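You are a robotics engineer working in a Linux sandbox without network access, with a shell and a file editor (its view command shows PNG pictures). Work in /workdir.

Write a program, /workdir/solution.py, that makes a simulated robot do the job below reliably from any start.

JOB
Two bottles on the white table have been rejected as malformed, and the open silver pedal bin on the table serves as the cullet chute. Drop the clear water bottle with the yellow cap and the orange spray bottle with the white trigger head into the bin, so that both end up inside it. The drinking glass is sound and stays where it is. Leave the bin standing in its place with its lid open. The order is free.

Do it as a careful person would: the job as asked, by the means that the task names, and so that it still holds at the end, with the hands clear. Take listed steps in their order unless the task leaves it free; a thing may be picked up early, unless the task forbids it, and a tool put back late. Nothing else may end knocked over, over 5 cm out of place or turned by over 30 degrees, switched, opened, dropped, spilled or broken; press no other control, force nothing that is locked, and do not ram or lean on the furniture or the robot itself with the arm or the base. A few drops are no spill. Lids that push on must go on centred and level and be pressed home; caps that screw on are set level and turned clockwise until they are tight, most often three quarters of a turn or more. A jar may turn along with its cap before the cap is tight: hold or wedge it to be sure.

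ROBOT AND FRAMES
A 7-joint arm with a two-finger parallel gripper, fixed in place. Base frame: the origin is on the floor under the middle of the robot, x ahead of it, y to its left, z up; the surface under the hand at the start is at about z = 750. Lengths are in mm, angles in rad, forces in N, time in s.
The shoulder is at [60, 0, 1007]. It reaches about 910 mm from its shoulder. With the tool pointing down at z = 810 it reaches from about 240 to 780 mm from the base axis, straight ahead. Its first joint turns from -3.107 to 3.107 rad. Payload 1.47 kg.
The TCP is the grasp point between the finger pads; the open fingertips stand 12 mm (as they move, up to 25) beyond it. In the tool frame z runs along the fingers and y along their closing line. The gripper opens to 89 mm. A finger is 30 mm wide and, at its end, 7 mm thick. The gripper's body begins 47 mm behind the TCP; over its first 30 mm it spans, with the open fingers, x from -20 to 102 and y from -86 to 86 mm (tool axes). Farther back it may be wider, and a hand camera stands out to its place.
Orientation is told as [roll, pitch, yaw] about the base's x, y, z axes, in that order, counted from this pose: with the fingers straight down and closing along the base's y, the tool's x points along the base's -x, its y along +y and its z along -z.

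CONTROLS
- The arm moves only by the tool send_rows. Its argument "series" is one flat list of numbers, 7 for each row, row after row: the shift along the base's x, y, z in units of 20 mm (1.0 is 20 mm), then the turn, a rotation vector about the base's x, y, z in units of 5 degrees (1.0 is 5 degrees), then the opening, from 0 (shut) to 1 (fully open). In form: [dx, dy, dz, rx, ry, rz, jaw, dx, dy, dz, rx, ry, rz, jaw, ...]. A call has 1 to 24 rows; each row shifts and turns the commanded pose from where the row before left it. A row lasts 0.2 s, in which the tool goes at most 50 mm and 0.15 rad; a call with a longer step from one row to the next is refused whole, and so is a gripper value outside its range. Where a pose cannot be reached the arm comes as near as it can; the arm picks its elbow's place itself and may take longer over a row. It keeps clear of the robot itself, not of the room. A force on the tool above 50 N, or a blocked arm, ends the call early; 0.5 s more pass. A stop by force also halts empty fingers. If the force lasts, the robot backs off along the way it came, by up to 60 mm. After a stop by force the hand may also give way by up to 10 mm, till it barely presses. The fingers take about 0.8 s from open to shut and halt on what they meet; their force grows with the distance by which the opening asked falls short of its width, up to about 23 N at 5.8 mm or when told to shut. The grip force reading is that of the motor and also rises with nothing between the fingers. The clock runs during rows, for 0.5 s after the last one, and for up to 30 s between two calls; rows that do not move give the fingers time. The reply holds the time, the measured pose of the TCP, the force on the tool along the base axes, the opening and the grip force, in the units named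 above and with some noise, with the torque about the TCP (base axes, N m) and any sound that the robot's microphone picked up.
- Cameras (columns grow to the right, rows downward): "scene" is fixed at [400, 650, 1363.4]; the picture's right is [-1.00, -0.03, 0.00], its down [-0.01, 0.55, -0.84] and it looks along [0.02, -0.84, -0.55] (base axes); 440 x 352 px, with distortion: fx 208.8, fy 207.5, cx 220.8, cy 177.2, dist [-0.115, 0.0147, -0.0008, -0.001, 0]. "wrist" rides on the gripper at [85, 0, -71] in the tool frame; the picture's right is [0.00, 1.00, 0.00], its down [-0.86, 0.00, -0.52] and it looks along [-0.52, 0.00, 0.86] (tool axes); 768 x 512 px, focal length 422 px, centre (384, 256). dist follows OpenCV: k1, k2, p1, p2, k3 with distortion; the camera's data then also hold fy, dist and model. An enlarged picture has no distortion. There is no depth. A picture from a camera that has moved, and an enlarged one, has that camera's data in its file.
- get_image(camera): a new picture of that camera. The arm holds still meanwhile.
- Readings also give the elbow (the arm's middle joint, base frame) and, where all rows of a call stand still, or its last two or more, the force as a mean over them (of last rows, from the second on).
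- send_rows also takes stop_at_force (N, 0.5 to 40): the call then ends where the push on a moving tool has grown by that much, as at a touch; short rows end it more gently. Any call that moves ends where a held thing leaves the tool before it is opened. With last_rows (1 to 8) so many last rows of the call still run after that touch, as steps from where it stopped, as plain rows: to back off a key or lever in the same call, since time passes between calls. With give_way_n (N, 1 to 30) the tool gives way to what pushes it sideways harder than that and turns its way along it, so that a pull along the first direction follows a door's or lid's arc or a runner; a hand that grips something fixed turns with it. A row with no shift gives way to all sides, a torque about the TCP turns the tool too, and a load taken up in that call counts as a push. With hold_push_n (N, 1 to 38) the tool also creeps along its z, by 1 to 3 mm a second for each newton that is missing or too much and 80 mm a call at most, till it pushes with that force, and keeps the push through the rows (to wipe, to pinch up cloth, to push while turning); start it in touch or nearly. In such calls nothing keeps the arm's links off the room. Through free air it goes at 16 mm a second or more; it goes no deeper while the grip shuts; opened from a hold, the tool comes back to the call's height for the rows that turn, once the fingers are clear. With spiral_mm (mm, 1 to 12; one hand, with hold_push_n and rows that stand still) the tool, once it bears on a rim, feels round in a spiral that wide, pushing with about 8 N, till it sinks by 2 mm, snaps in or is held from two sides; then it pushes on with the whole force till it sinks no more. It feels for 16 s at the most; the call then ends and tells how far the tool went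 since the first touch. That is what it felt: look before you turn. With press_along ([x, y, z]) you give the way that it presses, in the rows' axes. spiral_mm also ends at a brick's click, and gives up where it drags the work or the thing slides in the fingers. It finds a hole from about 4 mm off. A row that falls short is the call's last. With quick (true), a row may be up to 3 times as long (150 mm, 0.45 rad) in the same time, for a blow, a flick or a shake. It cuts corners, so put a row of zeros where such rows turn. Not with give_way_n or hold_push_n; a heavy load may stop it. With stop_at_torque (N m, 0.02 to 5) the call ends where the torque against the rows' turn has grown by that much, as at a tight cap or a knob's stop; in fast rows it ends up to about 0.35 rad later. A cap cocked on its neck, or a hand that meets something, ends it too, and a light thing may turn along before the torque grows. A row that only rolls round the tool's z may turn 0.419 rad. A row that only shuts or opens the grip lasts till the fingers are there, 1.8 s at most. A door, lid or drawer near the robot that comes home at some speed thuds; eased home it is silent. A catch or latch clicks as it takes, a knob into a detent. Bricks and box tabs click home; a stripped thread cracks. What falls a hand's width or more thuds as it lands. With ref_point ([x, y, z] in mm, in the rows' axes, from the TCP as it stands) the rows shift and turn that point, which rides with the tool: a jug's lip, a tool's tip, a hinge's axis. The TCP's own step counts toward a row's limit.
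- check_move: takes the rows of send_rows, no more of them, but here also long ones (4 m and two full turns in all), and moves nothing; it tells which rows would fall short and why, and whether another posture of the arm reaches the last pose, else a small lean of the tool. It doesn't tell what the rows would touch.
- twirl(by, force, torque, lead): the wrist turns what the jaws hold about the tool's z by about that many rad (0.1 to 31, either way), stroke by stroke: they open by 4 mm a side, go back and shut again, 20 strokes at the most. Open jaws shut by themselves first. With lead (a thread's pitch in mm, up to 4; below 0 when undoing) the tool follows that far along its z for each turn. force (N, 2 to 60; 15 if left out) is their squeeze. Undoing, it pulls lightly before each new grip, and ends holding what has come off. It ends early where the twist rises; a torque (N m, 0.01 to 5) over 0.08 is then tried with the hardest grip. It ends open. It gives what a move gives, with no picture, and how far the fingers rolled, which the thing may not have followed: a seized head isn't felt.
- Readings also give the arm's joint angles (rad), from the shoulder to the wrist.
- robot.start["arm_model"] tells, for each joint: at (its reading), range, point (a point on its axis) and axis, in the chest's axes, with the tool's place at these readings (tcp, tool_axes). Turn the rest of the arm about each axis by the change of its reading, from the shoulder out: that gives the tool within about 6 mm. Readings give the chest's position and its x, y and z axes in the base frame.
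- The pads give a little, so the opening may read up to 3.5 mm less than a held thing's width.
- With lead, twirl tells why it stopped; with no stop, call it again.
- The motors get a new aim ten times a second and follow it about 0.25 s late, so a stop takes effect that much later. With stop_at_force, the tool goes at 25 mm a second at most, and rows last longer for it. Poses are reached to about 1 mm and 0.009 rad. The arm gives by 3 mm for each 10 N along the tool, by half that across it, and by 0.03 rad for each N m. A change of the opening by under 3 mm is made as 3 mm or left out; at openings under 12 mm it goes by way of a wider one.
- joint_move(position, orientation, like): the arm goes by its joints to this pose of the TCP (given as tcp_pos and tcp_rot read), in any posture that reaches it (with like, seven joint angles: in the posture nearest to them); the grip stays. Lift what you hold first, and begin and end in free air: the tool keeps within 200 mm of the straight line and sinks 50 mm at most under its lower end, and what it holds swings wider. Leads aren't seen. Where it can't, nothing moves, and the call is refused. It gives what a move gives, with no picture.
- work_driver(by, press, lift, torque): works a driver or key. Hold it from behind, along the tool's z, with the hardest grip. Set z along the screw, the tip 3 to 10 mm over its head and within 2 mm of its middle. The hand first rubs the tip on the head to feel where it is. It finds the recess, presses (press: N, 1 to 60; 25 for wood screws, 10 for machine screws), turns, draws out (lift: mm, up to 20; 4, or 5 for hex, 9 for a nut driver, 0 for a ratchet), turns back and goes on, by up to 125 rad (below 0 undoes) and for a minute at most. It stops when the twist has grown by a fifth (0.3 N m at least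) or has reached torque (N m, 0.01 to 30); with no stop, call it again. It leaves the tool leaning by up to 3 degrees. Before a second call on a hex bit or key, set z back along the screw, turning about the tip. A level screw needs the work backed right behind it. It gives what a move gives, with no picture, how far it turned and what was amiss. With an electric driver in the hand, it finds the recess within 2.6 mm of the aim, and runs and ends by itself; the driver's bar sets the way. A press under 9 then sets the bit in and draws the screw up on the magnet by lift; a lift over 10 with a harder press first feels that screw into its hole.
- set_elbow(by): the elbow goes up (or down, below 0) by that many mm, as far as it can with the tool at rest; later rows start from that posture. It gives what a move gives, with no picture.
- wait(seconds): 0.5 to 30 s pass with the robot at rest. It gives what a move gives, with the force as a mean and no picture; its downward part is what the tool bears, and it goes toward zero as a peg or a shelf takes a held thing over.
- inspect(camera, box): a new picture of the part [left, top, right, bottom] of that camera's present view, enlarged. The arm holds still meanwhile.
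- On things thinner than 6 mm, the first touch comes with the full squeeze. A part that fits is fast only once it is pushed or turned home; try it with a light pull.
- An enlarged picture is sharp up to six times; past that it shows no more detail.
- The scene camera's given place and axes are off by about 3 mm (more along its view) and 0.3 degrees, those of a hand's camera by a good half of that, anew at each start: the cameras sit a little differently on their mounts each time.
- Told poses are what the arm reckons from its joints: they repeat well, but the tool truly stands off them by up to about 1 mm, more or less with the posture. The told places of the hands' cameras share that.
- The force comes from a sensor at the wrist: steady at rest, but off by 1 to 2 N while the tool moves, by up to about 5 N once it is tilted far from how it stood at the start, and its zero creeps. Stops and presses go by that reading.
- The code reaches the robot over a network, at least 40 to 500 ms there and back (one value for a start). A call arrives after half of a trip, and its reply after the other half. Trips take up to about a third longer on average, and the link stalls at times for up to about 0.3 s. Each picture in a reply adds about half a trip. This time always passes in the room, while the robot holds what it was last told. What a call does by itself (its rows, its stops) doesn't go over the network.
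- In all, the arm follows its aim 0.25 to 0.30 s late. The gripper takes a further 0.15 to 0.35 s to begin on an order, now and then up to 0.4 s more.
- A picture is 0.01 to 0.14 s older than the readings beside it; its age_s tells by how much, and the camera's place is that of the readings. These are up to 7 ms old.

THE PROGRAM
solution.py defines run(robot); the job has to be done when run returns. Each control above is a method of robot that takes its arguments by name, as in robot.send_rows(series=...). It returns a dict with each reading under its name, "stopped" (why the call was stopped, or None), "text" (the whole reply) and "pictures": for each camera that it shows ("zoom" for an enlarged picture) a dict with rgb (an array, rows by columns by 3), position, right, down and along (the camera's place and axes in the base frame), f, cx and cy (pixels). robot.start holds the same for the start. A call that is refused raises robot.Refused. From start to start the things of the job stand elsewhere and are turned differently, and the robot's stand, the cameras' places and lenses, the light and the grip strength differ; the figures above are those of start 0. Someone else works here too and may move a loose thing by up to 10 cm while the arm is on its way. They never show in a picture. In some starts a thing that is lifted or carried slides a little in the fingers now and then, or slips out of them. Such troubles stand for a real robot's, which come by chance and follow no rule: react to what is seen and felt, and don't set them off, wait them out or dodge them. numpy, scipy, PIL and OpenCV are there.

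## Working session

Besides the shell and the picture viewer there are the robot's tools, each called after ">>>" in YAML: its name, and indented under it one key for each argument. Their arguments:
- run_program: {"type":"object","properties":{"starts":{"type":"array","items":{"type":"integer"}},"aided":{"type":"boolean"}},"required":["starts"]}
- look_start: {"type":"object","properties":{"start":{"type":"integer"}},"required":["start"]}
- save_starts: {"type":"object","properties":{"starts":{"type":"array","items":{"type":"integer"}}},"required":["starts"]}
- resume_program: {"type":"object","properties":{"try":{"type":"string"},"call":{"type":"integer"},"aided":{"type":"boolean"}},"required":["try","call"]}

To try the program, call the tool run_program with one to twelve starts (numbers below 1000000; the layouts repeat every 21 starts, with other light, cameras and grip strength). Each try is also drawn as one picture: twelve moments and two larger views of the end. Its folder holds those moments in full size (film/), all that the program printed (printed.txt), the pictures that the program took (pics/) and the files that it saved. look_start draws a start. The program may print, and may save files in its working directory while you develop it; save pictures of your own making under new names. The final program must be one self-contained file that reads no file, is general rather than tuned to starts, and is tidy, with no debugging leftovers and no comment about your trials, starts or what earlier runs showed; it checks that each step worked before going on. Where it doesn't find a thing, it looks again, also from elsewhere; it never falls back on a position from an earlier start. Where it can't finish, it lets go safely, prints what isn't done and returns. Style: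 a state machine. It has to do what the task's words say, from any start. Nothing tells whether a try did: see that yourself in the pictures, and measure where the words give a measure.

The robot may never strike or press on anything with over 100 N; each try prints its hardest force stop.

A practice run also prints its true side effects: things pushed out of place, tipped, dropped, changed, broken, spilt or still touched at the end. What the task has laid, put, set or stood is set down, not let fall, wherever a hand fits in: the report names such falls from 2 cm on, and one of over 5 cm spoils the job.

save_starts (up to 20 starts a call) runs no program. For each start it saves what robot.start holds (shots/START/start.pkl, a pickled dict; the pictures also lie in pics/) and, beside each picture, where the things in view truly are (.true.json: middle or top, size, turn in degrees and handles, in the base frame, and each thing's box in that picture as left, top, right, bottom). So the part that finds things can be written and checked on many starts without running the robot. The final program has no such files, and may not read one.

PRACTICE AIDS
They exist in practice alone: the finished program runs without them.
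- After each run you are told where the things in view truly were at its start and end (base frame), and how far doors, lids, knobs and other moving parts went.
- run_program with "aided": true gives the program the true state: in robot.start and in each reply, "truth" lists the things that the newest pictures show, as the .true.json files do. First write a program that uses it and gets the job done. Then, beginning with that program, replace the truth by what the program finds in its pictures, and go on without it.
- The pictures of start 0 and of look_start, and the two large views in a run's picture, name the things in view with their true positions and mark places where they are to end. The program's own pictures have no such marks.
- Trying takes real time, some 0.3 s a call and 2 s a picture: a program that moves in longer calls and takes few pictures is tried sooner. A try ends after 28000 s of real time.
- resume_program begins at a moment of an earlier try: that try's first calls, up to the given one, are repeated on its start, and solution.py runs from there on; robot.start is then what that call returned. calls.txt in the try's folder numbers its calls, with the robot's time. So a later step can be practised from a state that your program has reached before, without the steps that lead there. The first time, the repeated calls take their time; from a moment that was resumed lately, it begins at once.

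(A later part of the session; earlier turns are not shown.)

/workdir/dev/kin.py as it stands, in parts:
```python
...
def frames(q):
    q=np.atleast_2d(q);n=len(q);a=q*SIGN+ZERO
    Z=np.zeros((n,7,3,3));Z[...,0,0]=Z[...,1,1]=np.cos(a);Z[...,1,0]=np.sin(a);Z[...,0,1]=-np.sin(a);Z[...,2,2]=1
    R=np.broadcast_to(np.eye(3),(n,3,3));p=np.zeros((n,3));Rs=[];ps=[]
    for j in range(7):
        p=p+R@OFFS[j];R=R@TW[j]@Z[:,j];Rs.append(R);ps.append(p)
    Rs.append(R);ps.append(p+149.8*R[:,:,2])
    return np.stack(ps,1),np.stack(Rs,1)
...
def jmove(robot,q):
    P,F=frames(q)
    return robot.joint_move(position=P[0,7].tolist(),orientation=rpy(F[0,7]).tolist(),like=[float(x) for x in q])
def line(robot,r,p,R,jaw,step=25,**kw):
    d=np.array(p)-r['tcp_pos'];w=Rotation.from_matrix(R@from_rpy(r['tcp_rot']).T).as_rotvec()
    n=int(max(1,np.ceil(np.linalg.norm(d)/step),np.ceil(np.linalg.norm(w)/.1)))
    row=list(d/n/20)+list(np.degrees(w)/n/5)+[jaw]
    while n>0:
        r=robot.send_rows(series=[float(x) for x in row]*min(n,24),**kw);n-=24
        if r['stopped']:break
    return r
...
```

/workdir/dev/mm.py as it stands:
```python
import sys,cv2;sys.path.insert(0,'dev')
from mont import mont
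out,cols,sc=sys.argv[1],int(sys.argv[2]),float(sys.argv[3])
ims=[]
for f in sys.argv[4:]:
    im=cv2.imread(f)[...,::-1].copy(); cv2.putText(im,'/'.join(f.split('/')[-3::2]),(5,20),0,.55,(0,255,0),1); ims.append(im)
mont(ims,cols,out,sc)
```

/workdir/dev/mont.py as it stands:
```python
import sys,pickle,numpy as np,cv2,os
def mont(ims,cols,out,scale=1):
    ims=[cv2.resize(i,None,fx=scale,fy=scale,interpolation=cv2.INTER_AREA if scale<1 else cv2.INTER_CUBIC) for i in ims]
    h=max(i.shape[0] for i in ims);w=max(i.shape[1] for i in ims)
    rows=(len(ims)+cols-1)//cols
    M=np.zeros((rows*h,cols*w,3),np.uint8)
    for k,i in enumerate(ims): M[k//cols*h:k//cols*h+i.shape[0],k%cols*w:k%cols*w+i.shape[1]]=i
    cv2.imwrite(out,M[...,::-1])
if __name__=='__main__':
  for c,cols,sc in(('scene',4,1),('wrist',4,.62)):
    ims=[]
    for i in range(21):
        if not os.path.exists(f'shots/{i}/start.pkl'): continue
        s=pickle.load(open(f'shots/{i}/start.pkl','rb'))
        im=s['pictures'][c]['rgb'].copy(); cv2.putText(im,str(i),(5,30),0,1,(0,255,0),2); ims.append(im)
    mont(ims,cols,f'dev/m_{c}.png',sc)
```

>>> run_program:
  starts: [0]
  aided: true

```text
start 0: the program ran to its end; ended at 82 s after 58 calls; force stops 0; side effects: spray is still touched; picture: runs/005_start0/film.png
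truly, at the start (base frame, mm): water bottle middle [336.0, 370.0, 856.0], turned -82.0 degrees; pedal bin middle [457.0, -173.0, 922.0], turned -176.0 degrees; small spray bottle middle [469.0, 371.0, 862.0], turned 149.0 degrees; lid middle [336.0, 370.0, 960.0], turned -82.0 degrees
truly, at the end (base frame, mm): water bottle middle [336.0, 370.0, 856.0], turned -82.0 degrees; pedal bin middle [457.0, -173.0, 922.0], turned -176.0 degrees; small spray bottle middle [713.0, 150.0, 1233.0], turned -180.0 degrees; small spray bottle trigger middle [697.0, 151.0, 1306.0], turned to -0.0 degrees (shut 0.0, open 20.0)
truly, parts that move: small spray bottle trigger turns from 0 (shut) to 20 (open) degrees: -0 at the start, -0 to -0 on the way, -0 at the end; pedal turns from 0 (shut) to 6 (open) degrees: -0 at the start, -0 to -0 on the way, -0 at the end; pedal bin lid turns from 0 (shut) to 94 (open) degrees: 94 at the start, 94 to 94 on the way, 94 at the end
': -82.0, 'tilt': 0, 'foot_top_z': [750.0, 963.0]}, {'name': 'pedal bin', 'centre': [457.0, -173.0, 922.0], 'size': [250.0, 250.0, 345.0], 'yaw': -176.0, 'tilt': 0, 'foot_top_z': [750.0, 1095.0]}, {'name': 'small spray bottle', 'centre': [400.0, 159.0, 1202.0], 'size': [99.0, 52.0, 225.0], 'yaw': -90.0, 'tilt': 0, 'foot_top_z': [1089.0, 1315.0]}, {'name': 'small spray bottle trigger', 'centre': [401.0, 190.0, 1270.0], 'handles': [[401.0, 196.0, 1265.0]], 'moves': 'turns', 'axis': [-1.0, 0.0, 0.0], 'pivot': [401.0, 185.0, 1293.0], 'now': -0.0, 'shut_open': [0.0, 20.0]}, {'name': 'lid', 'centre': [336.0, 370.0, 960.0], 'size': [32.0, 32.0, 13.0], 'yaw': -82.0, 'tilt': 0, 'foot_top_z': [953.0, 966.0]}]
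{'clock': 71.2, 'tcp_pos': [459.6, 149.8, 1299.8], 'tcp_rot': [0.002, 0.297, 3.135], 'force': [-0.4, 0.2, -5.3], 'wrist_torque': [-0.02, 0.12, -0.02], 'grip_width': 23.9, 'finger_force': 22.9, 'joint angles': [0.634, -0.159, -0.161, 1.306, -0.162, 1.726, 0.429], 'stopped': None}
{'clock': 74.4, 'tcp_pos': [519.3, 150.0, 1299.8], 'tcp_rot': [-0.007, 0.6, 3.14], 'force': [-0.3, 0.3, -5.4], 'wrist_torque': [-0.04, 0.23, -0.05], 'grip_width': 23.9, 'finger_force': 22.7, 'joint angles': [0.609, -0.264, -0.145, 1.578, -0.298, 1.281, 0.463], 'stopped': None}
{'clock': 78.4, 'tcp_pos': [580.7, 149.7, 1301.1], 'tcp_rot': [-0.002, 0.902, -3.141], 'force': [-0.3, 0.1, -5.2], 'wrist_torque': [0.0, 0.34, -0.03], 'grip_width': 23.9, 'finger_force': 22.8, 'joint angles': [0.55, -0.281, -0.143, 1.78, -0.476, 0.827, 0.569], 'stopped': None}
{'clock': 81.3, 'tcp_pos': [640.0, 150.1, 1298.9], 'tcp_rot': [0.021, 1.201, -3.124], 'force': [-0.4, 0.1, -5.4], 'wrist_torque': [0.01, 0.37, -0.04], 'grip_width': 23.9, 'finger_force': 23.1, 'joint angles': [0.401, -0.194, -0.11, 1.874, -0.834, 0.389, 0.878], 'stopped': None}
[{'name': 'water bottle', 'centre': [336.0, 370.0, 856.0], 'size': [64.0, 64.0, 213.0], 'yaw': -82.0, 'tilt': 0, 'foot_top_z': [750.0, 963.0]}, {'name': 'pedal bin', 'centre': [457.0, -173.0, 922.0], 'size': [250.0, 250.0, 345.0], 'yaw': -176.0, 'tilt': 0, 'foot_top_z': [750.0, 1095.0]}, {'name': 'small spray bottle', 'centre': [713.0, 150.0, 1233.0], 'size': [99.0, 52.0, 225.0], 'yaw': -180.0, 'tilt': 36, 'foot_top_z': [1113.0, 1353.0]}, {'name': 'small spray bottle trigger', 'centre': [697.0, 151.0, 1306.0], 'handles': [[706.0, 151.0, 1305.0]], 'moves': 'turns', 'axis': [0.0, 1.0, -0.01], 'pivot': [681.0, 151.0, 1322.0], 'now': -0.0, 'shut_open': [0.0, 20.0]}]
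done
```

```bash
cd /workdir; grep -v "^\[{" runs/005_start0/printed.txt | cut -c1-330 | sed -n 9,15p; python3 dev/mm.py dev/a.png 3 1.4 runs/005_start0/pics/*zoom.png; python3 dev/mm.py dev/b.png 3 .8 runs/005_start0/pics/*_wrist.png
```

```text
{'clock': 46.6, 'tcp_pos': [462.5, 374.5, 960.0], 'tcp_rot': [-0.002, 0.003, 2.599], 'force': [-0.4, 0.2, 0.0], 'wrist_torque': [-0.04, -0.03, 0.02], 'grip_width': 23.9, 'finger_force': 23.1, 'joint angles': [0.745, 0.271, 0.005, 1.719, -0.003, 1.148, 1.295], 'stopped': None}
{'clock': 48.3, 'tcp_pos': [462.5, 374.6, 960.0], 'tcp_rot': [-0.002, 0.003, 2.599], 'force': [-0.5, 0.2, 0.0], 'wrist_torque': [-0.05, -0.02, 0.01], 'grip_width': 23.9, 'finger_force': 22.9, 'joint angles': [0.745, 0.271, 0.005, 1.719, -0.003, 1.148, 1.295], 'stopped': None}
{'clock': 51.2, 'tcp_pos': [463.3, 374.9, 1020.1], 'tcp_rot': [0.002, 0.002, 2.606], 'force': [-0.1, 0.2, -5.3], 'wrist_torque': [-0.03, -0.02, -0.01], 'grip_width': 23.9, 'finger_force': 23.1, 'joint angles': [0.74, 0.251, 0.01, 1.573, -0.005, 1.318, 1.286], 'stopped': None}
{'clock': 58.0, 'tcp_pos': [400.7, 150.0, 1301.2], 'tcp_rot': [0.0, -0.004, 3.142], 'force': [-0.2, 0.2, -5.3], 'wrist_torque': [-0.03, -0.04, 0.0], 'grip_width': 23.9, 'finger_force': 22.7, 'joint angles': [0.552, -0.017, -0.134, 1.03, -0.002, 2.131, 0.417], 'stopped': None}
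{'clock': 63.9, 'tcp_pos': [401.0, 150.0, 1299.8], 'tcp_rot': [-0.005, 0.002, -1.579], 'force': [0.0, 0.2, -5.4], 'wrist_torque': [-0.04, 0.0, -0.01], 'grip_width': 23.9, 'finger_force': 23.0, 'joint angles': [0.538, -0.021, -0.122, 1.038, 0.002, 2.128, -1.145], 'stopped': None}
{'clock': 71.2, 'tcp_pos': [459.6, 149.8, 1299.8], 'tcp_rot': [0.002, 0.297, 3.135], 'force': [-0.4, 0.2, -5.3], 'wrist_torque': [-0.02, 0.12, -0.02], 'grip_width': 23.9, 'finger_force': 22.9, 'joint angles': [0.634, -0.159, -0.161, 1.306, -0.162, 1.726, 0.429], 'stopped': None}
{'clock': 74.4, 'tcp_pos': [519.3, 150.0, 1299.8], 'tcp_rot': [-0.007, 0.6, 3.14], 'force': [-0.3, 0.3, -5.4], 'wrist_torque': [-0.04, 0.23, -0.05], 'grip_width': 23.9, 'finger_force': 22.7, 'joint angles': [0.609, -0.264, -0.145, 1.578, -0.298, 1.281, 0.463], 'stopped': None}
```

View /workdir/dev/a.png

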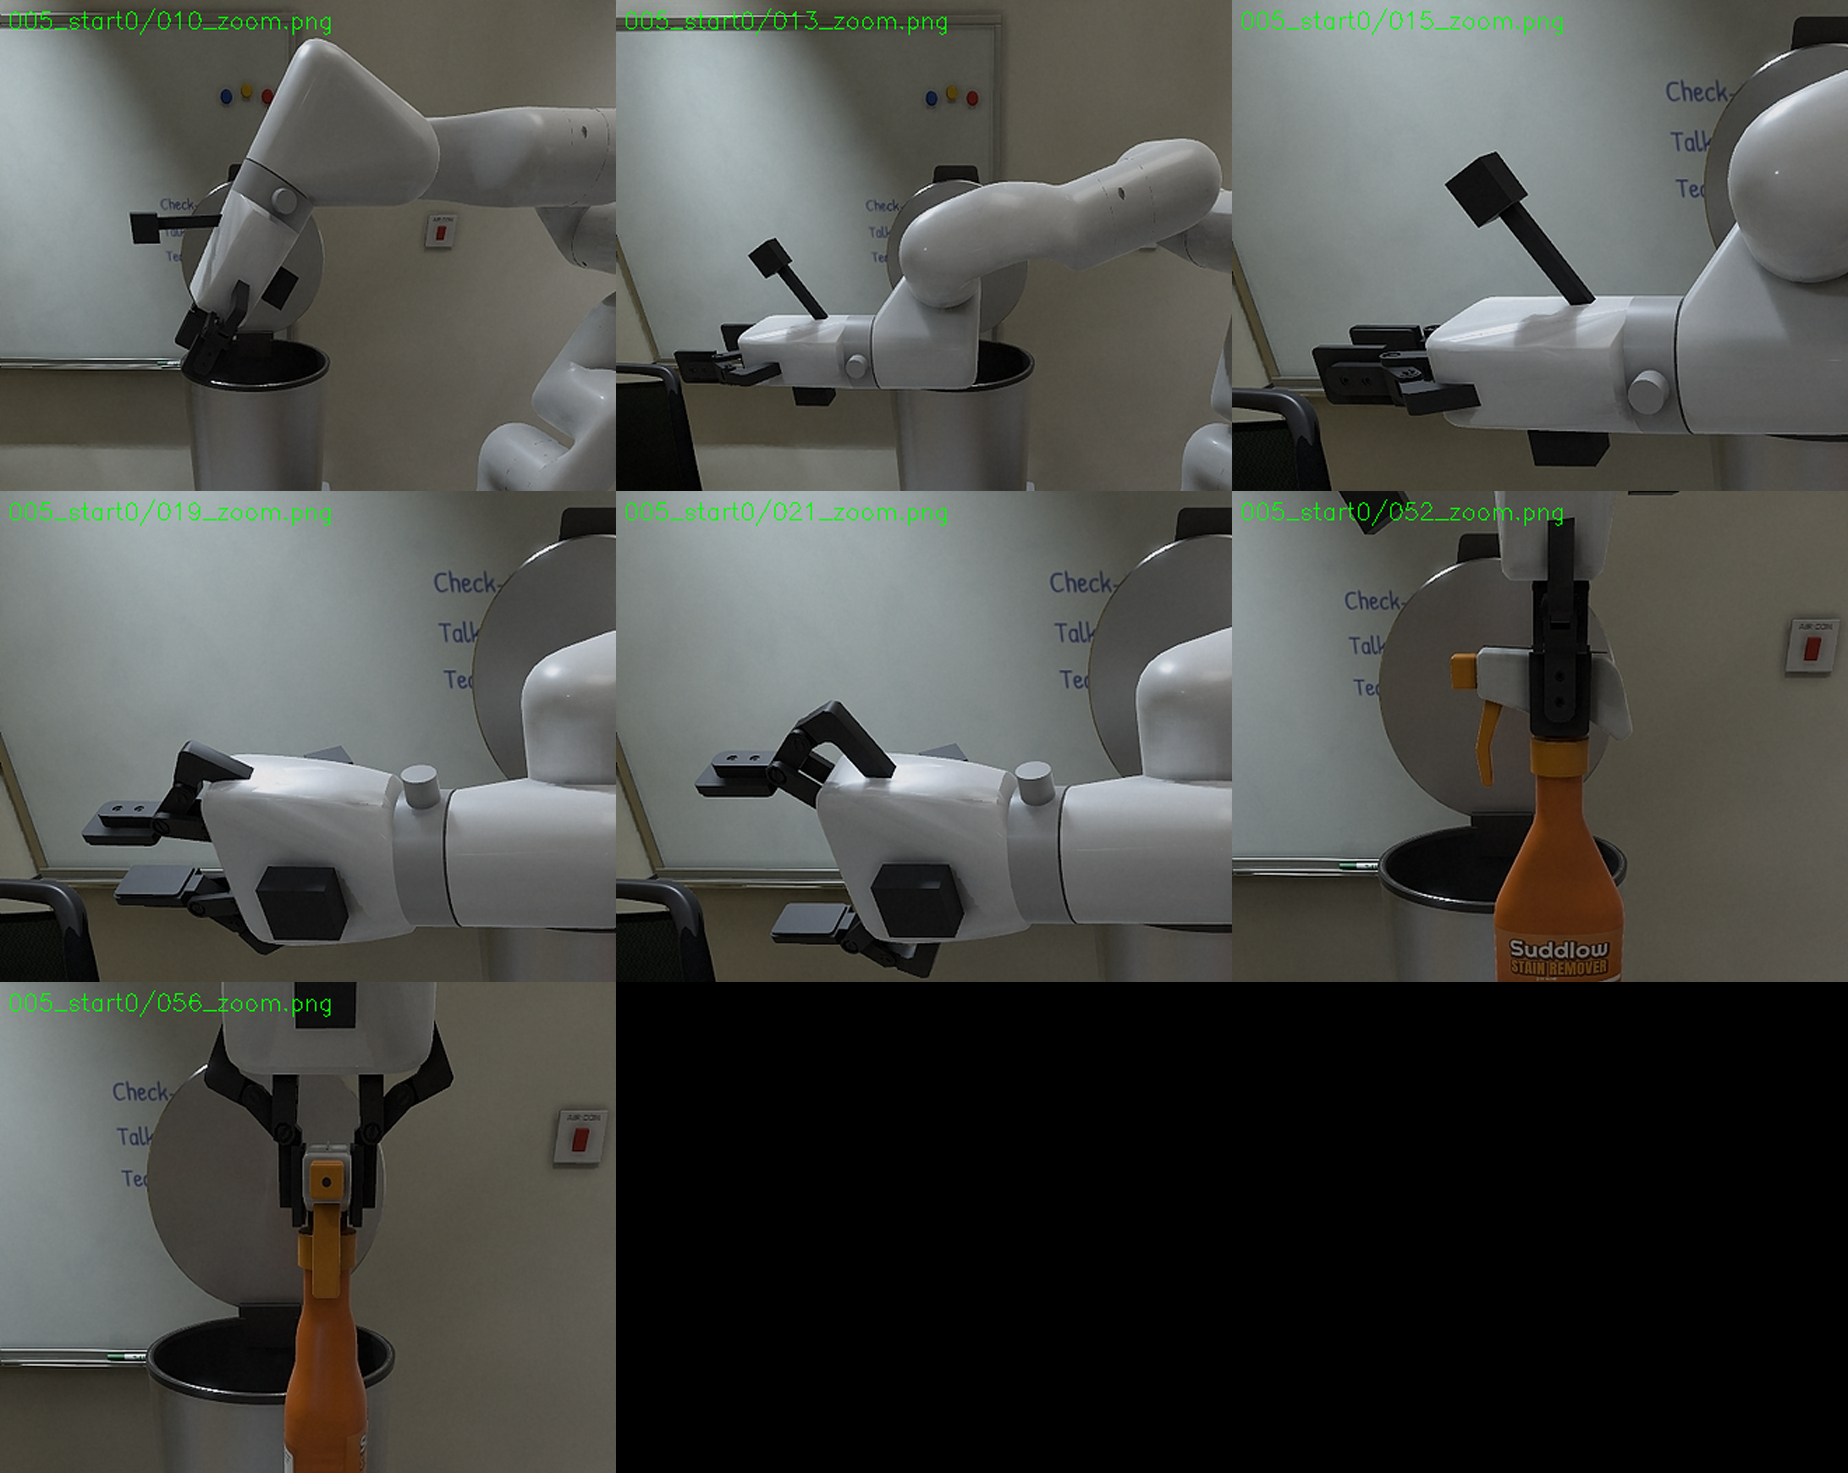

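View /workdir/dev/b.png

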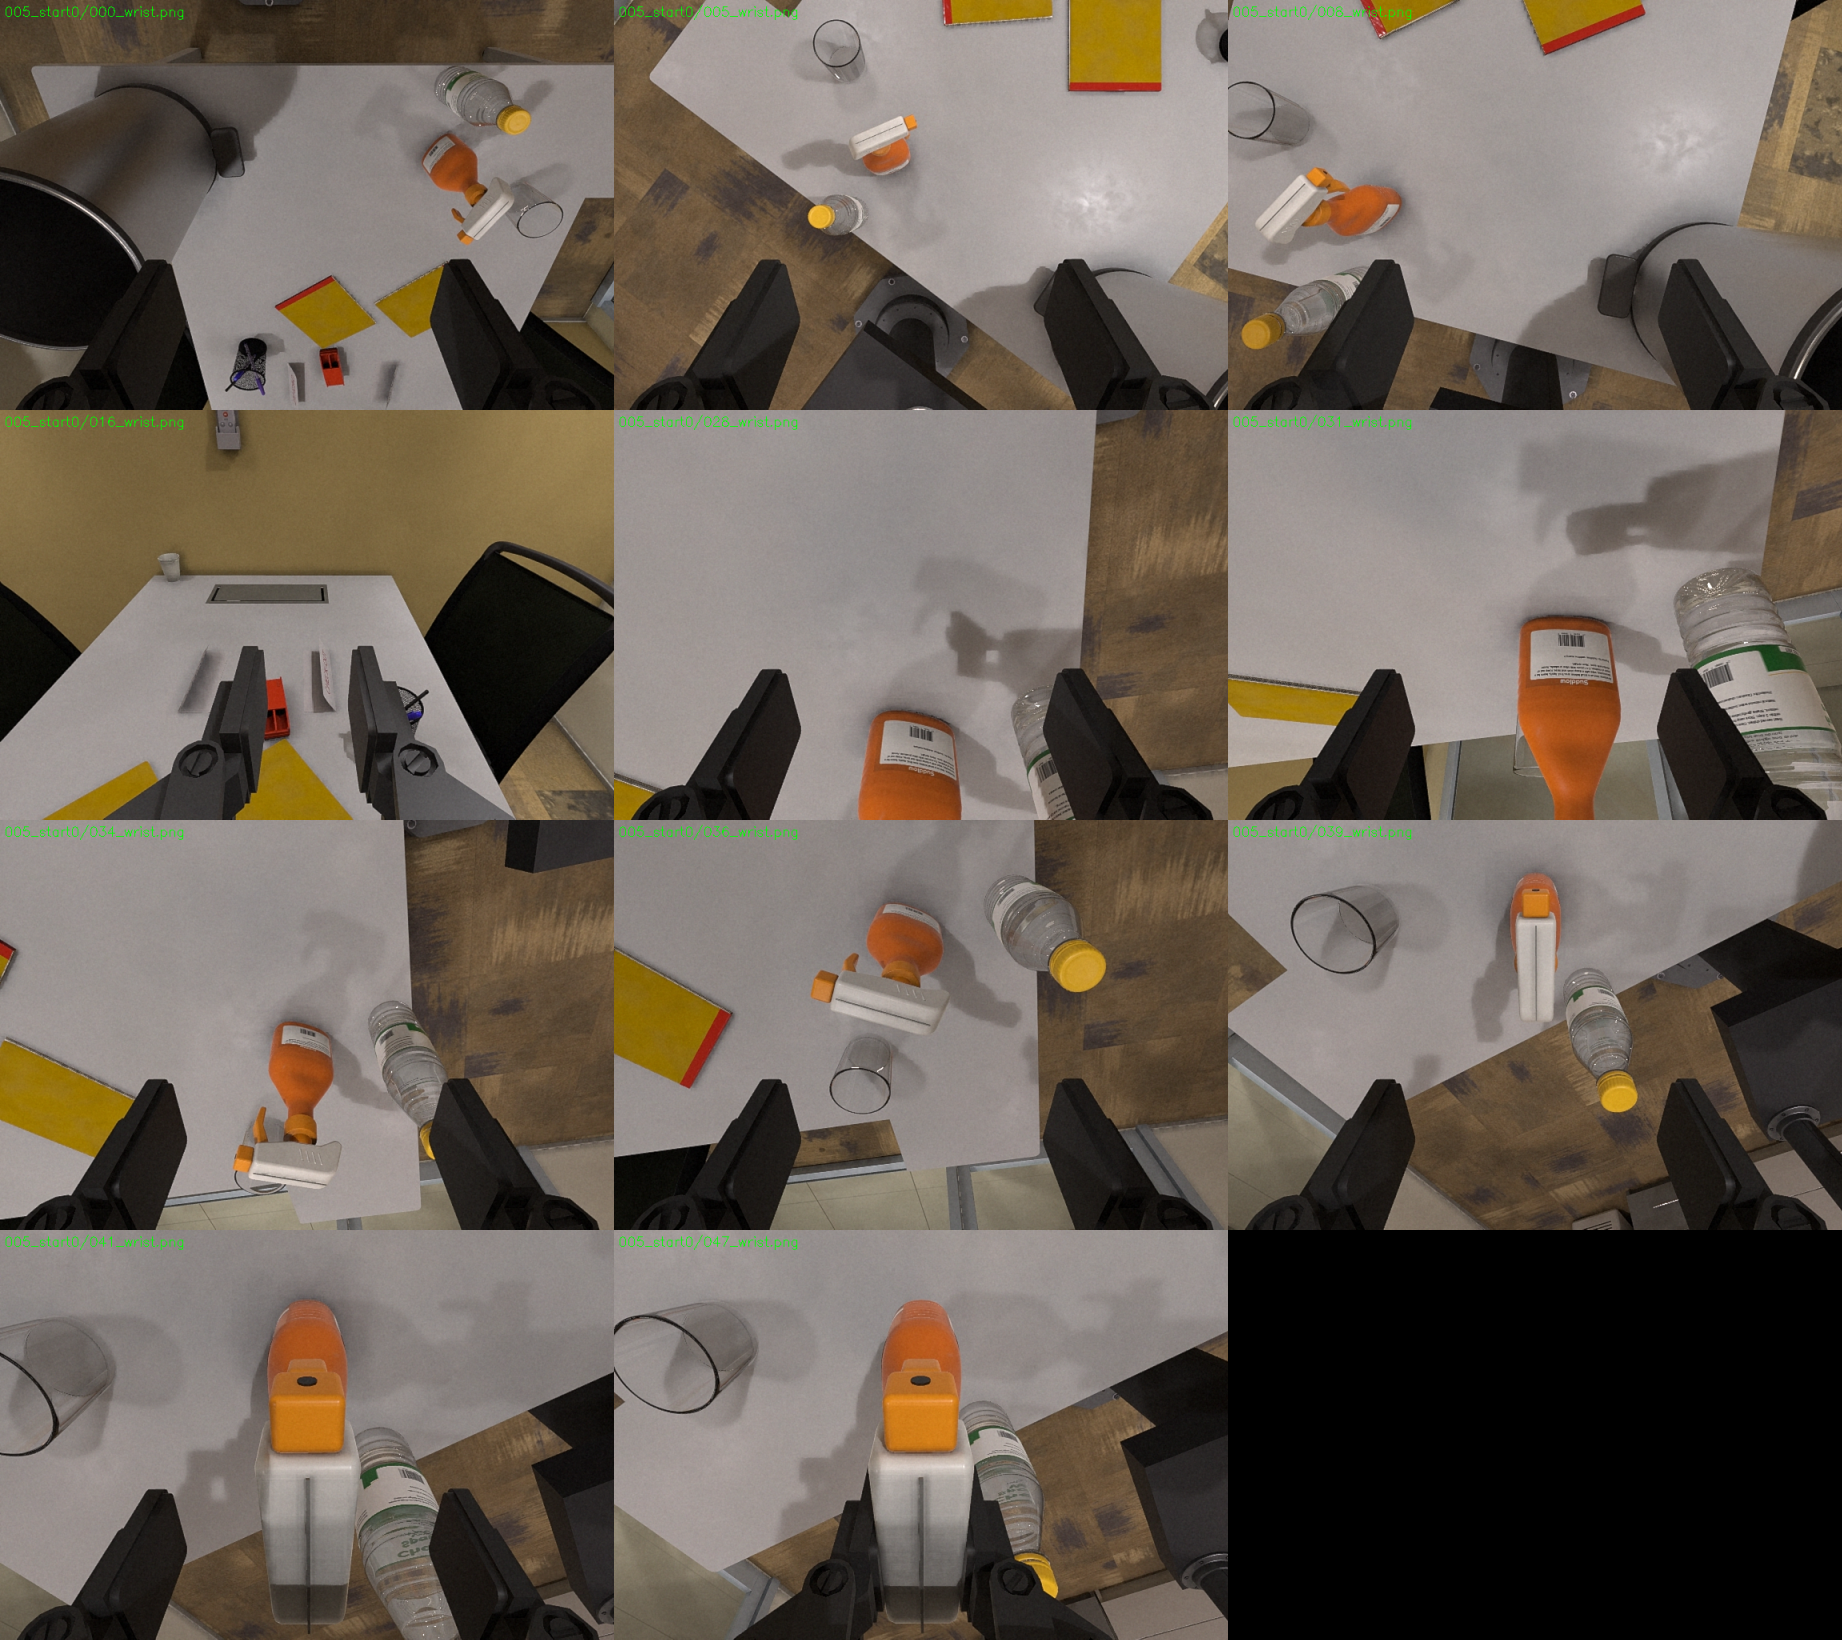

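```bash
cd /workdir; cat > dev/cam.py <<'E'
import sys;sys.path.insert(0,'dev')
from kin import *
from mont import mont
import json
def load(f):
    c=json.load(open(f[:-4]+'.json'));c={k:(np.array(v) if isinstance(v,list) else v) for k,v in c.items()};c['rgb']=cv2.imread(f)[...,::-1].copy();return c
def proj(c,P):
    d=np.asarray(P,float)-c['position'];z=d@c['along'];x=d@c['right']/z;y=d@c['down']/z
    if c.get('dist') is not None:
        k1,k2,p1,p2,k3=c['dist'];r=x*x+y*y;g=1+k1*r+k2*r*r+k3*r**3
        x,y=x*g+2*p1*x*y+p2*(r+2*x*x),y*g+p1*(r+2*y*y)+2*p2*x*y
    return np.stack([c['f']*x+c['cx']-.5,c.get('fy',c['f'])*y+c['cy']-.5],-1),z
def rect(c,o,u,v,ur,vr,s=3,gam=1):
    U,V=np.meshgrid(np.arange(ur[0],ur[1],1/s),np.arange(vr[1],vr[0],-1/s))
    P=np.array(o)+U[...,None]*np.array(u)+V[...,None]*np.array(v)
    m=proj(c,P)[0].astype(np.float32);im=cv2.remap(c['rgb'],m[...,0],m[...,1],cv2.INTER_CUBIC)
    im=(255*(im/255)**gam).astype(np.uint8);g=im.copy()
    for a in range(ur[0],ur[1],10):
        cv2.line(g,(int((a-ur[0])*s),0),(int((a-ur[0])*s),9999),(0,255,255) if a%50 else (0,0,255),1)
    for a in range(vr[0],vr[1],10):
        cv2.line(g,(0,int((vr[1]-a)*s)),(9999,int((vr[1]-a)*s)),(0,255,255) if a%50 else (0,0,255),1)
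    im=cv2.addWeighted(im,.7,g,.3,0)
    for a in range(ur[0],ur[1],10):
        if a%50==0: cv2.putText(im,str(a),(int((a-ur[0])*s),12),0,.45,(0,255,0),1)
    for a in range(vr[0],vr[1],10):
        if a%50==0: cv2.putText(im,str(a),(0,int((vr[1]-a)*s)),0,.45,(0,255,0),1)
    return im
E
cat > dev/r1.py <<'E'
from cam import *
L=pickle.load(open('runs/005_start0/log.pkl','rb'))
Z=[l for l in L if l['cam']=='scene' and l['pic'].get('dist') is None]
ims=[]
a=np.radians(-31);n=np.array([np.cos(a),np.sin(a),0])
for l,u in((Z[5],[1,0,0]),(Z[6],[1,0,0])):
    t=[t for t in l['truth'] if t['name']=='small spray bottle'][0];print(t)
    ims.append(rect(l['pic'],np.array(t['centre'])-[0,0,112.5],u,[0,0,1],(-60,60),(-10,240),3.5,.7))
ims.append(rect(load('runs/005_start0/pics/031_wrist.png'),[469,371,750],n,[0,0,1],(-60,60),(-10,240),3.5))
c=load('runs/005_start0/pics/031_wrist.png');d=np.array([336,370,0])-c['position'];u=np.array([d[1],-d[0],0]);u/=np.linalg.norm(u)
ims.append(rect(c,[336,370,750],u,[0,0,1],(-60,60),(-10,240),3.5))
mont(ims,4,'dev/a.png')
ims=[]
for l,k in((Z[1],0),(Z[4],1),(Z[6],1),(Z[0],0)):
    P,F=frames(l['q']);ims.append(rect(l['pic'],P[0,7],F[0,7][:,2],F[0,7][:,k],(-310,40),(-130,130),2.5,.6))
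mont(ims,2,'dev/b.png')
E
python3 dev/r1.py
```

```text
{'name': 'small spray bottle', 'centre': [408.0, 151.0, 1203.0], 'size': [99.0, 52.0, 225.0], 'yaw': -180.0, 'tilt': 0, 'foot_top_z': [1091.0, 1316.0]}
{'name': 'small spray bottle', 'centre': [400.0, 159.0, 1202.0], 'size': [99.0, 52.0, 225.0], 'yaw': -90.0, 'tilt': 0, 'foot_top_z': [1089.0, 1315.0]}
```

View /workdir/dev/a.png

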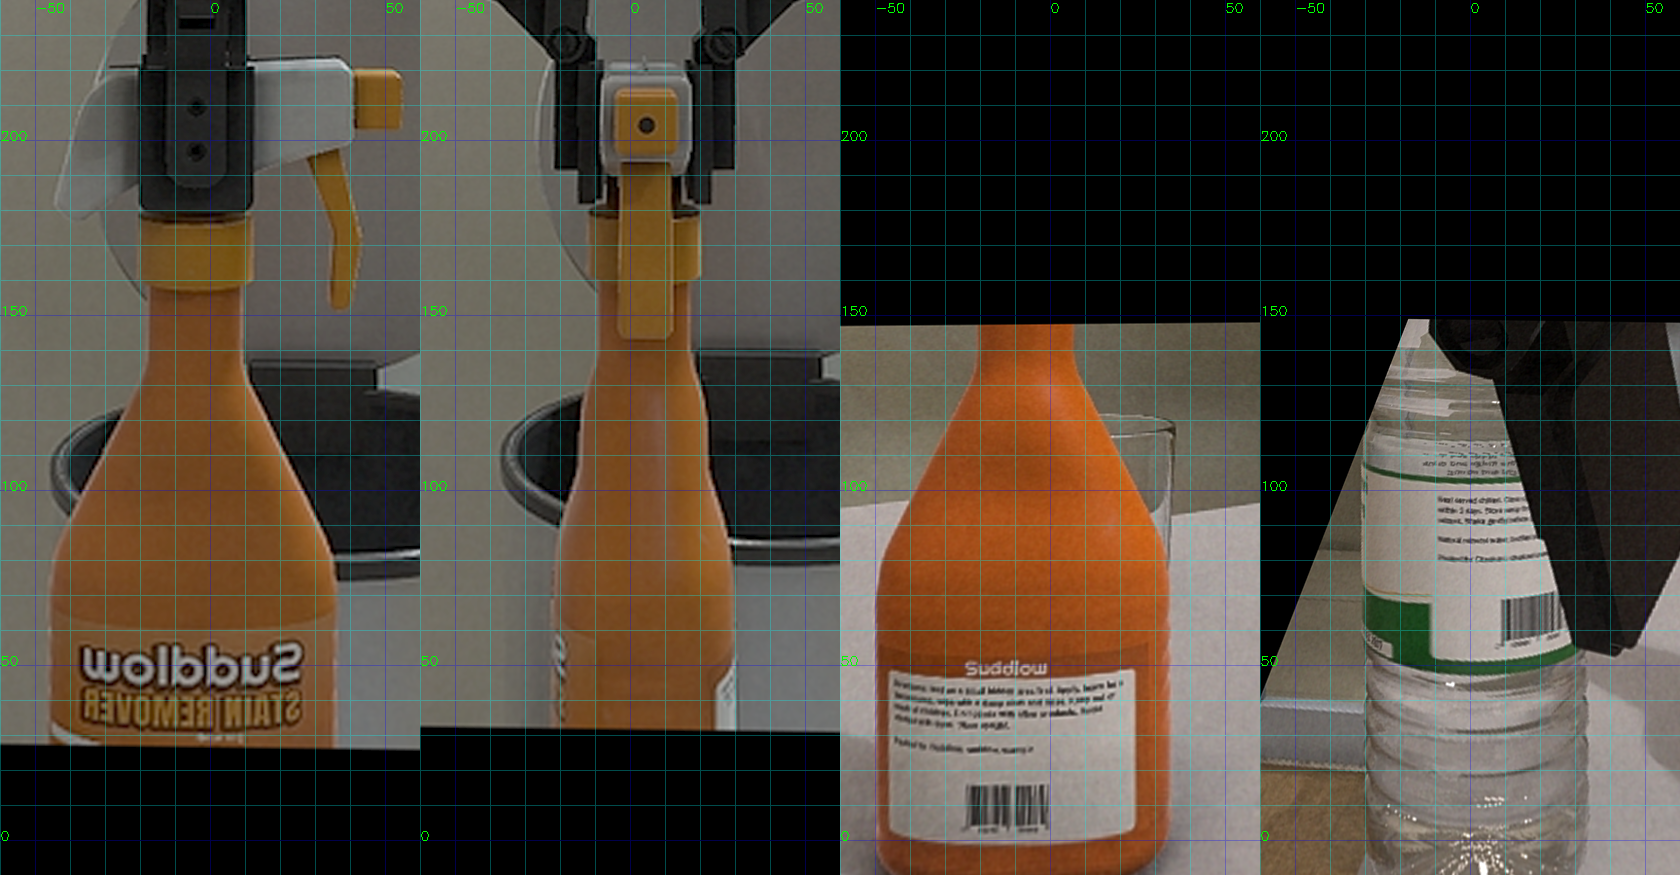

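View /workdir/dev/b.png

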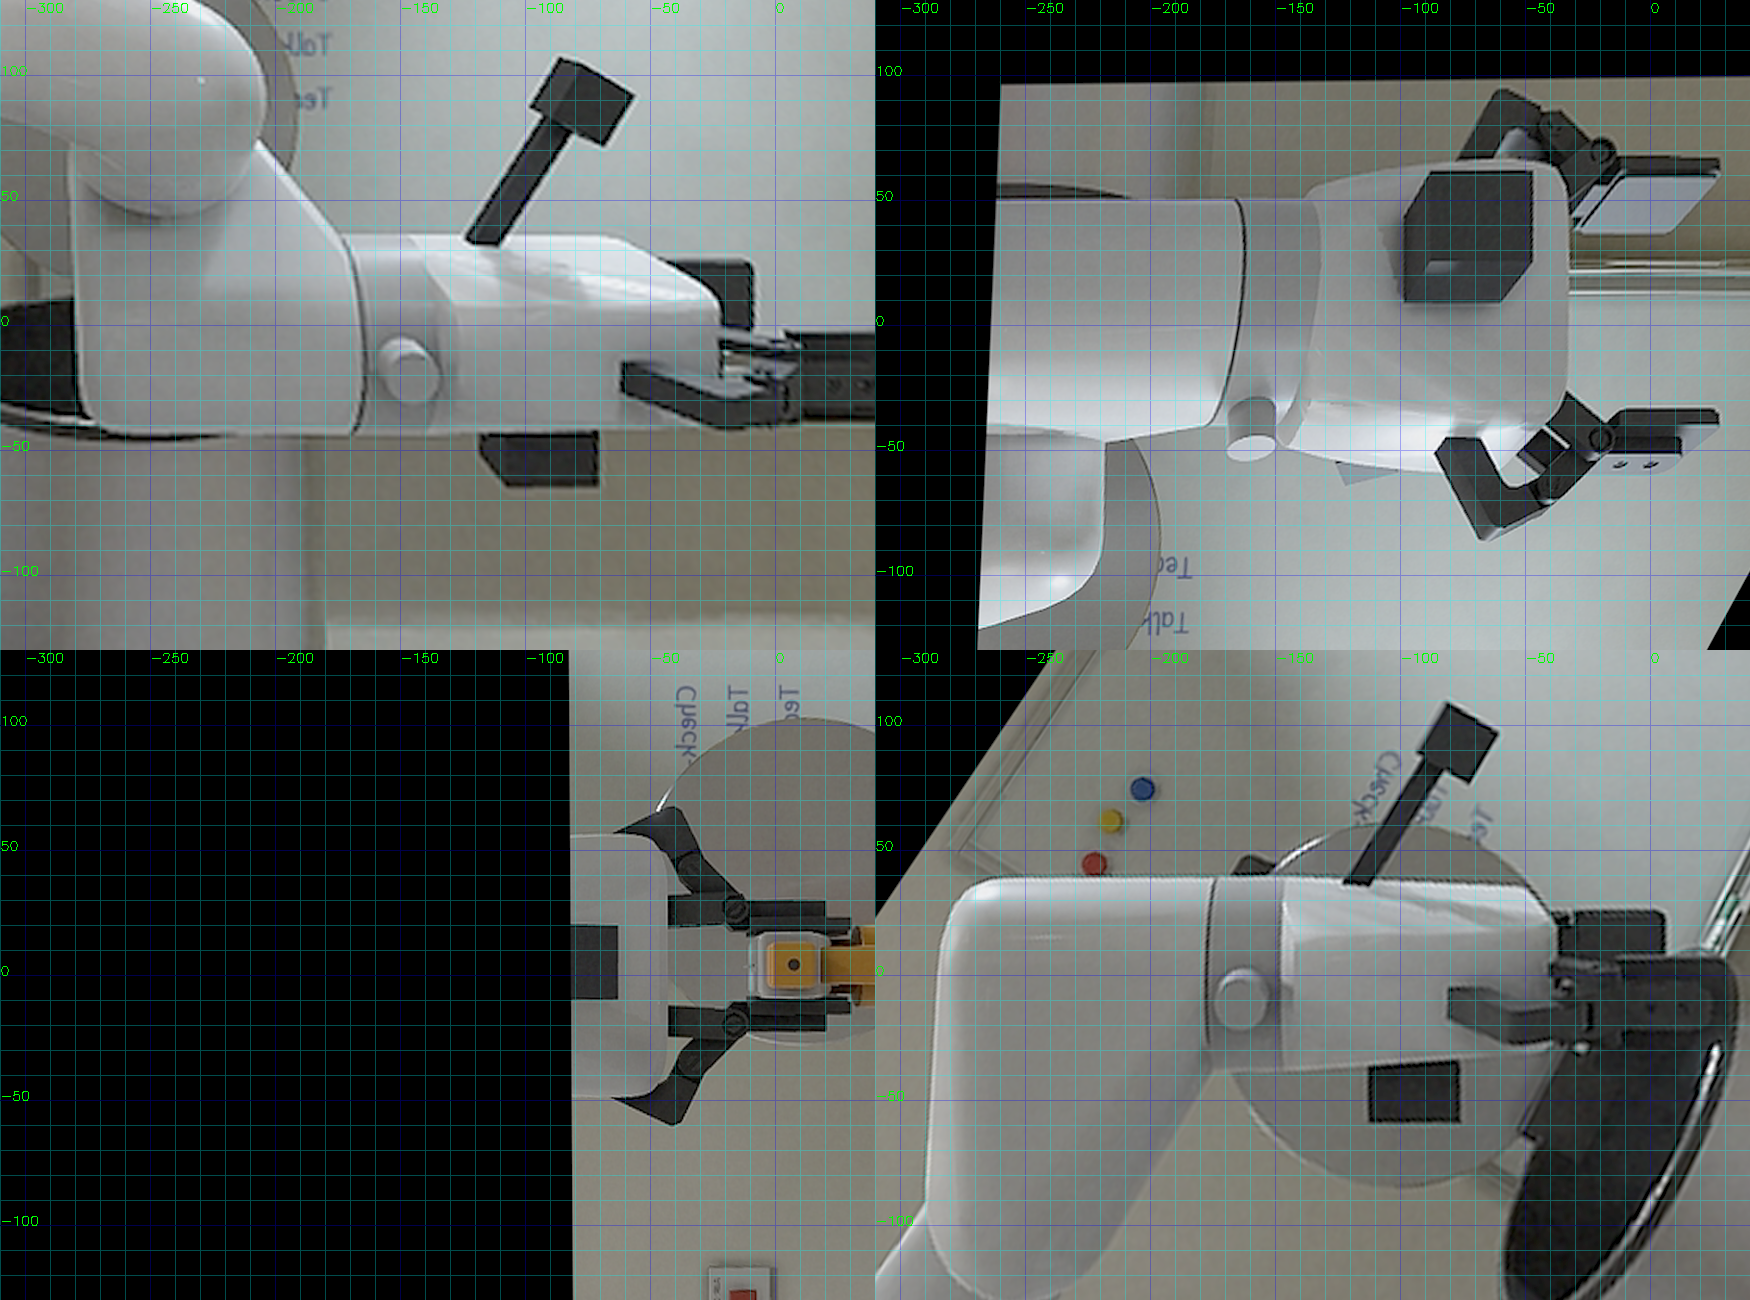

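```bash
cd /workdir; grep -v "^\[{" runs/005_start0/printed.txt | cut -c1-400 | sed -n 1,6p; head -22 runs/005_start0/calls.txt | tr '\n' ';'; cat > dev/r2.py <<'E'
from cam import *
def chain(l,a,b,r,n): return [(l,*(np.array(a)+(np.array(b)-a)*t),r) for t in np.linspace(0,1,n)]
S=np.array(chain(0,[0,0,0],[0,40,0],58,2)+chain(0,[0,0,-80],[0,0,-230],52,3)
+chain(1,[0,0,75],[0,-120,75],52,3)+chain(1,[0,-140,20],[0,-180,0],54,2)
+chain(2,[0,0,-70],[52,-20,0],54,3)
+chain(3,[0,0,70],[78,-70,60],48,3)+chain(3,[78,-95,25],[78,-160,0],48,3)
+chain(4,[0,0,-130],[0,60,-60],46,3)+chain(4,[0,68,0],[0,68,0],46,1)
+chain(5,[0,0,0],[76,0,0],46,3)+chain(5,[38,35,0],[76,50,0],43,2))
def draw(c,q,sc=2):
    im=cv2.resize(c['rgb'],None,fx=sc,fy=sc,interpolation=cv2.INTER_CUBIC);im=(255*(im/255)**.7).astype(np.uint8)
    P,F=frames(q);l=S[:,0].astype(int);C=P[0,l]+np.einsum('nij,nj->ni',F[0,l],S[:,1:4])
    for c0,r,k in zip(C,S[:,4],l):
        d=c0-c['position'];D=np.linalg.norm(d);d/=D;u=np.cross(d,[0,0,1]);u/=np.linalg.norm(u);v=np.cross(d,u);t=np.linspace(0,6.28,30)[:,None]
        m,z=proj(c,c0+r*D/np.sqrt(D*D-r*r)*(np.cos(t)*u+np.sin(t)*v))
        if z.min()>100: cv2.polylines(im,[(m*sc).astype(np.int32)],True,[(255,0,0),(0,255,0),(0,100,255),(255,255,0),(255,0,255),(0,255,255)][k],1)
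    return im
ims=[]
for i in (3,4,13,19):
    s=pickle.load(open(f'shots/{i}/start.pkl','rb'));ims.append(draw(s['pictures']['scene'],s['joint angles'],1.5))
L=pickle.load(open('runs/005_start0/log.pkl','rb'))
Z=[l for l in L if l['cam']=='scene' and l['pic'].get('dist') is not None]
for k in(1,2,3,4,6): ims.append(draw(Z[k]['pic'],Z[k]['q'],1.5))
mont(ims,3,'dev/a.png')
E
python3 dev/r2.py
```

```text
{'clock': 5.1, 'tcp_pos': [249.6, 249.9, 1299.4], 'tcp_rot': [0.002, -0.002, -2.15], 'force': [-0.2, -0.1, 0.1], 'wrist_torque': [0.01, -0.04, 0.0], 'grip_width': 88.8, 'finger_force': 0.0, 'joint angles': [1.173, -0.236, -0.178, 1.264, -0.051, 2.114, -0.017], 'stopped': None}
[ 0.634 -0.435 -0.004  1.703  0.009  1.323 -0.02 ] [0.] {'clock': 6.9, 'tcp_pos': [399.7, 249.8, 1299.9], 'tcp_rot': [-0.002, 0.546, -2.496], 'force': [-0.2, 0.0, 0.2], 'wrist_torque': [0.0, -0.03, -0.02], 'grip_width': 88.8, 'finger_force': 0.1, 'joint angles': [0.614, -0.433, 0.009, 1.702, 0.017, 1.326, -0.021], 'stopped': None}
[ 0.266 -0.451  0.001  2.023 -0.004  1.02   0.009] [0.] {'clock': 8.9, 'tcp_pos': [500.0, 120.1, 1199.9], 'tcp_rot': [-0.002, 0.546, -2.885], 'force': [0.5, 0.0, 0.5], 'wrist_torque': [0.0, 0.06, -0.01], 'grip_width': 88.8, 'finger_force': 0.0, 'joint angles': [0.262, -0.449, 0.003, 2.019, 0.0, 1.025, 0.009], 'stopped': None}
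[-1.688 -0.76   1.492  2.12  -0.273 -0.649  0.989] [0.] {'clock': 13.5, 'tcp_pos': [700.0, 120.4, 1199.6], 'tcp_rot': [1.609, 1.569, -1.532], 'force': [-0.3, 0.1, 0.2], 'wrist_torque': [0.0, -0.01, -0.04], 'grip_width': 88.8, 'finger_force': 0.1, 'joint angles': [0.473, 0.0, -0.269, 1.895, -2.566, 0.38, 2.595], 'stopped': None}
[ 0.266 -0.071  0.     1.739  0.     1.473  0.006] [0.] {'clock': 25.5, 'tcp_pos': [500.4, 119.6, 1100.0], 'tcp_rot': [0.002, -0.002, -2.883], 'force': [-0.2, 0.3, 0.1], 'wrist_torque': [-0.05, -0.03, 0.0], 'grip_width': 88.4, 'finger_force': 0.0, 'joint angles': [0.351, -0.068, -0.08, 1.735, -0.007, 1.475, 0.012], 'stopped': None}
[0.] {'clock': 29.2, 'tcp_pos': [419.8, 200.4, 1100.2], 'tcp_rot': [-0.002, 0.0, 1.379], 'force': [-0.2, -0.1, 0.1], 'wrist_torque': [0.01, -0.03, 0.0], 'grip_width': 88.4, 'finger_force': 0.0, 'joint angles': [0.469, -0.22, 0.035, 1.894, 0.005, 1.468, 2.265], 'stopped': None}
1 1.9 s send_rows;2 5.1 s joint_move;3 6.9 s joint_move;4 7.1 s get_image;5 7.5 s get_image;6 8.9 s joint_move;7 9.1 s get_image;8 9.3 s get_image;9 9.6 s inspect;10 13.5 s joint_move;11 13.7 s get_image;12 13.9 s inspect;13 15.8 s send_rows;14 15.9 s inspect;15 16.2 s get_image;16 18.8 s joint_move;17 18.9 s inspect;18 20.9 s send_rows;19 21.1 s inspect;20 25.5 s joint_move;21 25.7 s get_image;22 29.2 s joint_move;
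```

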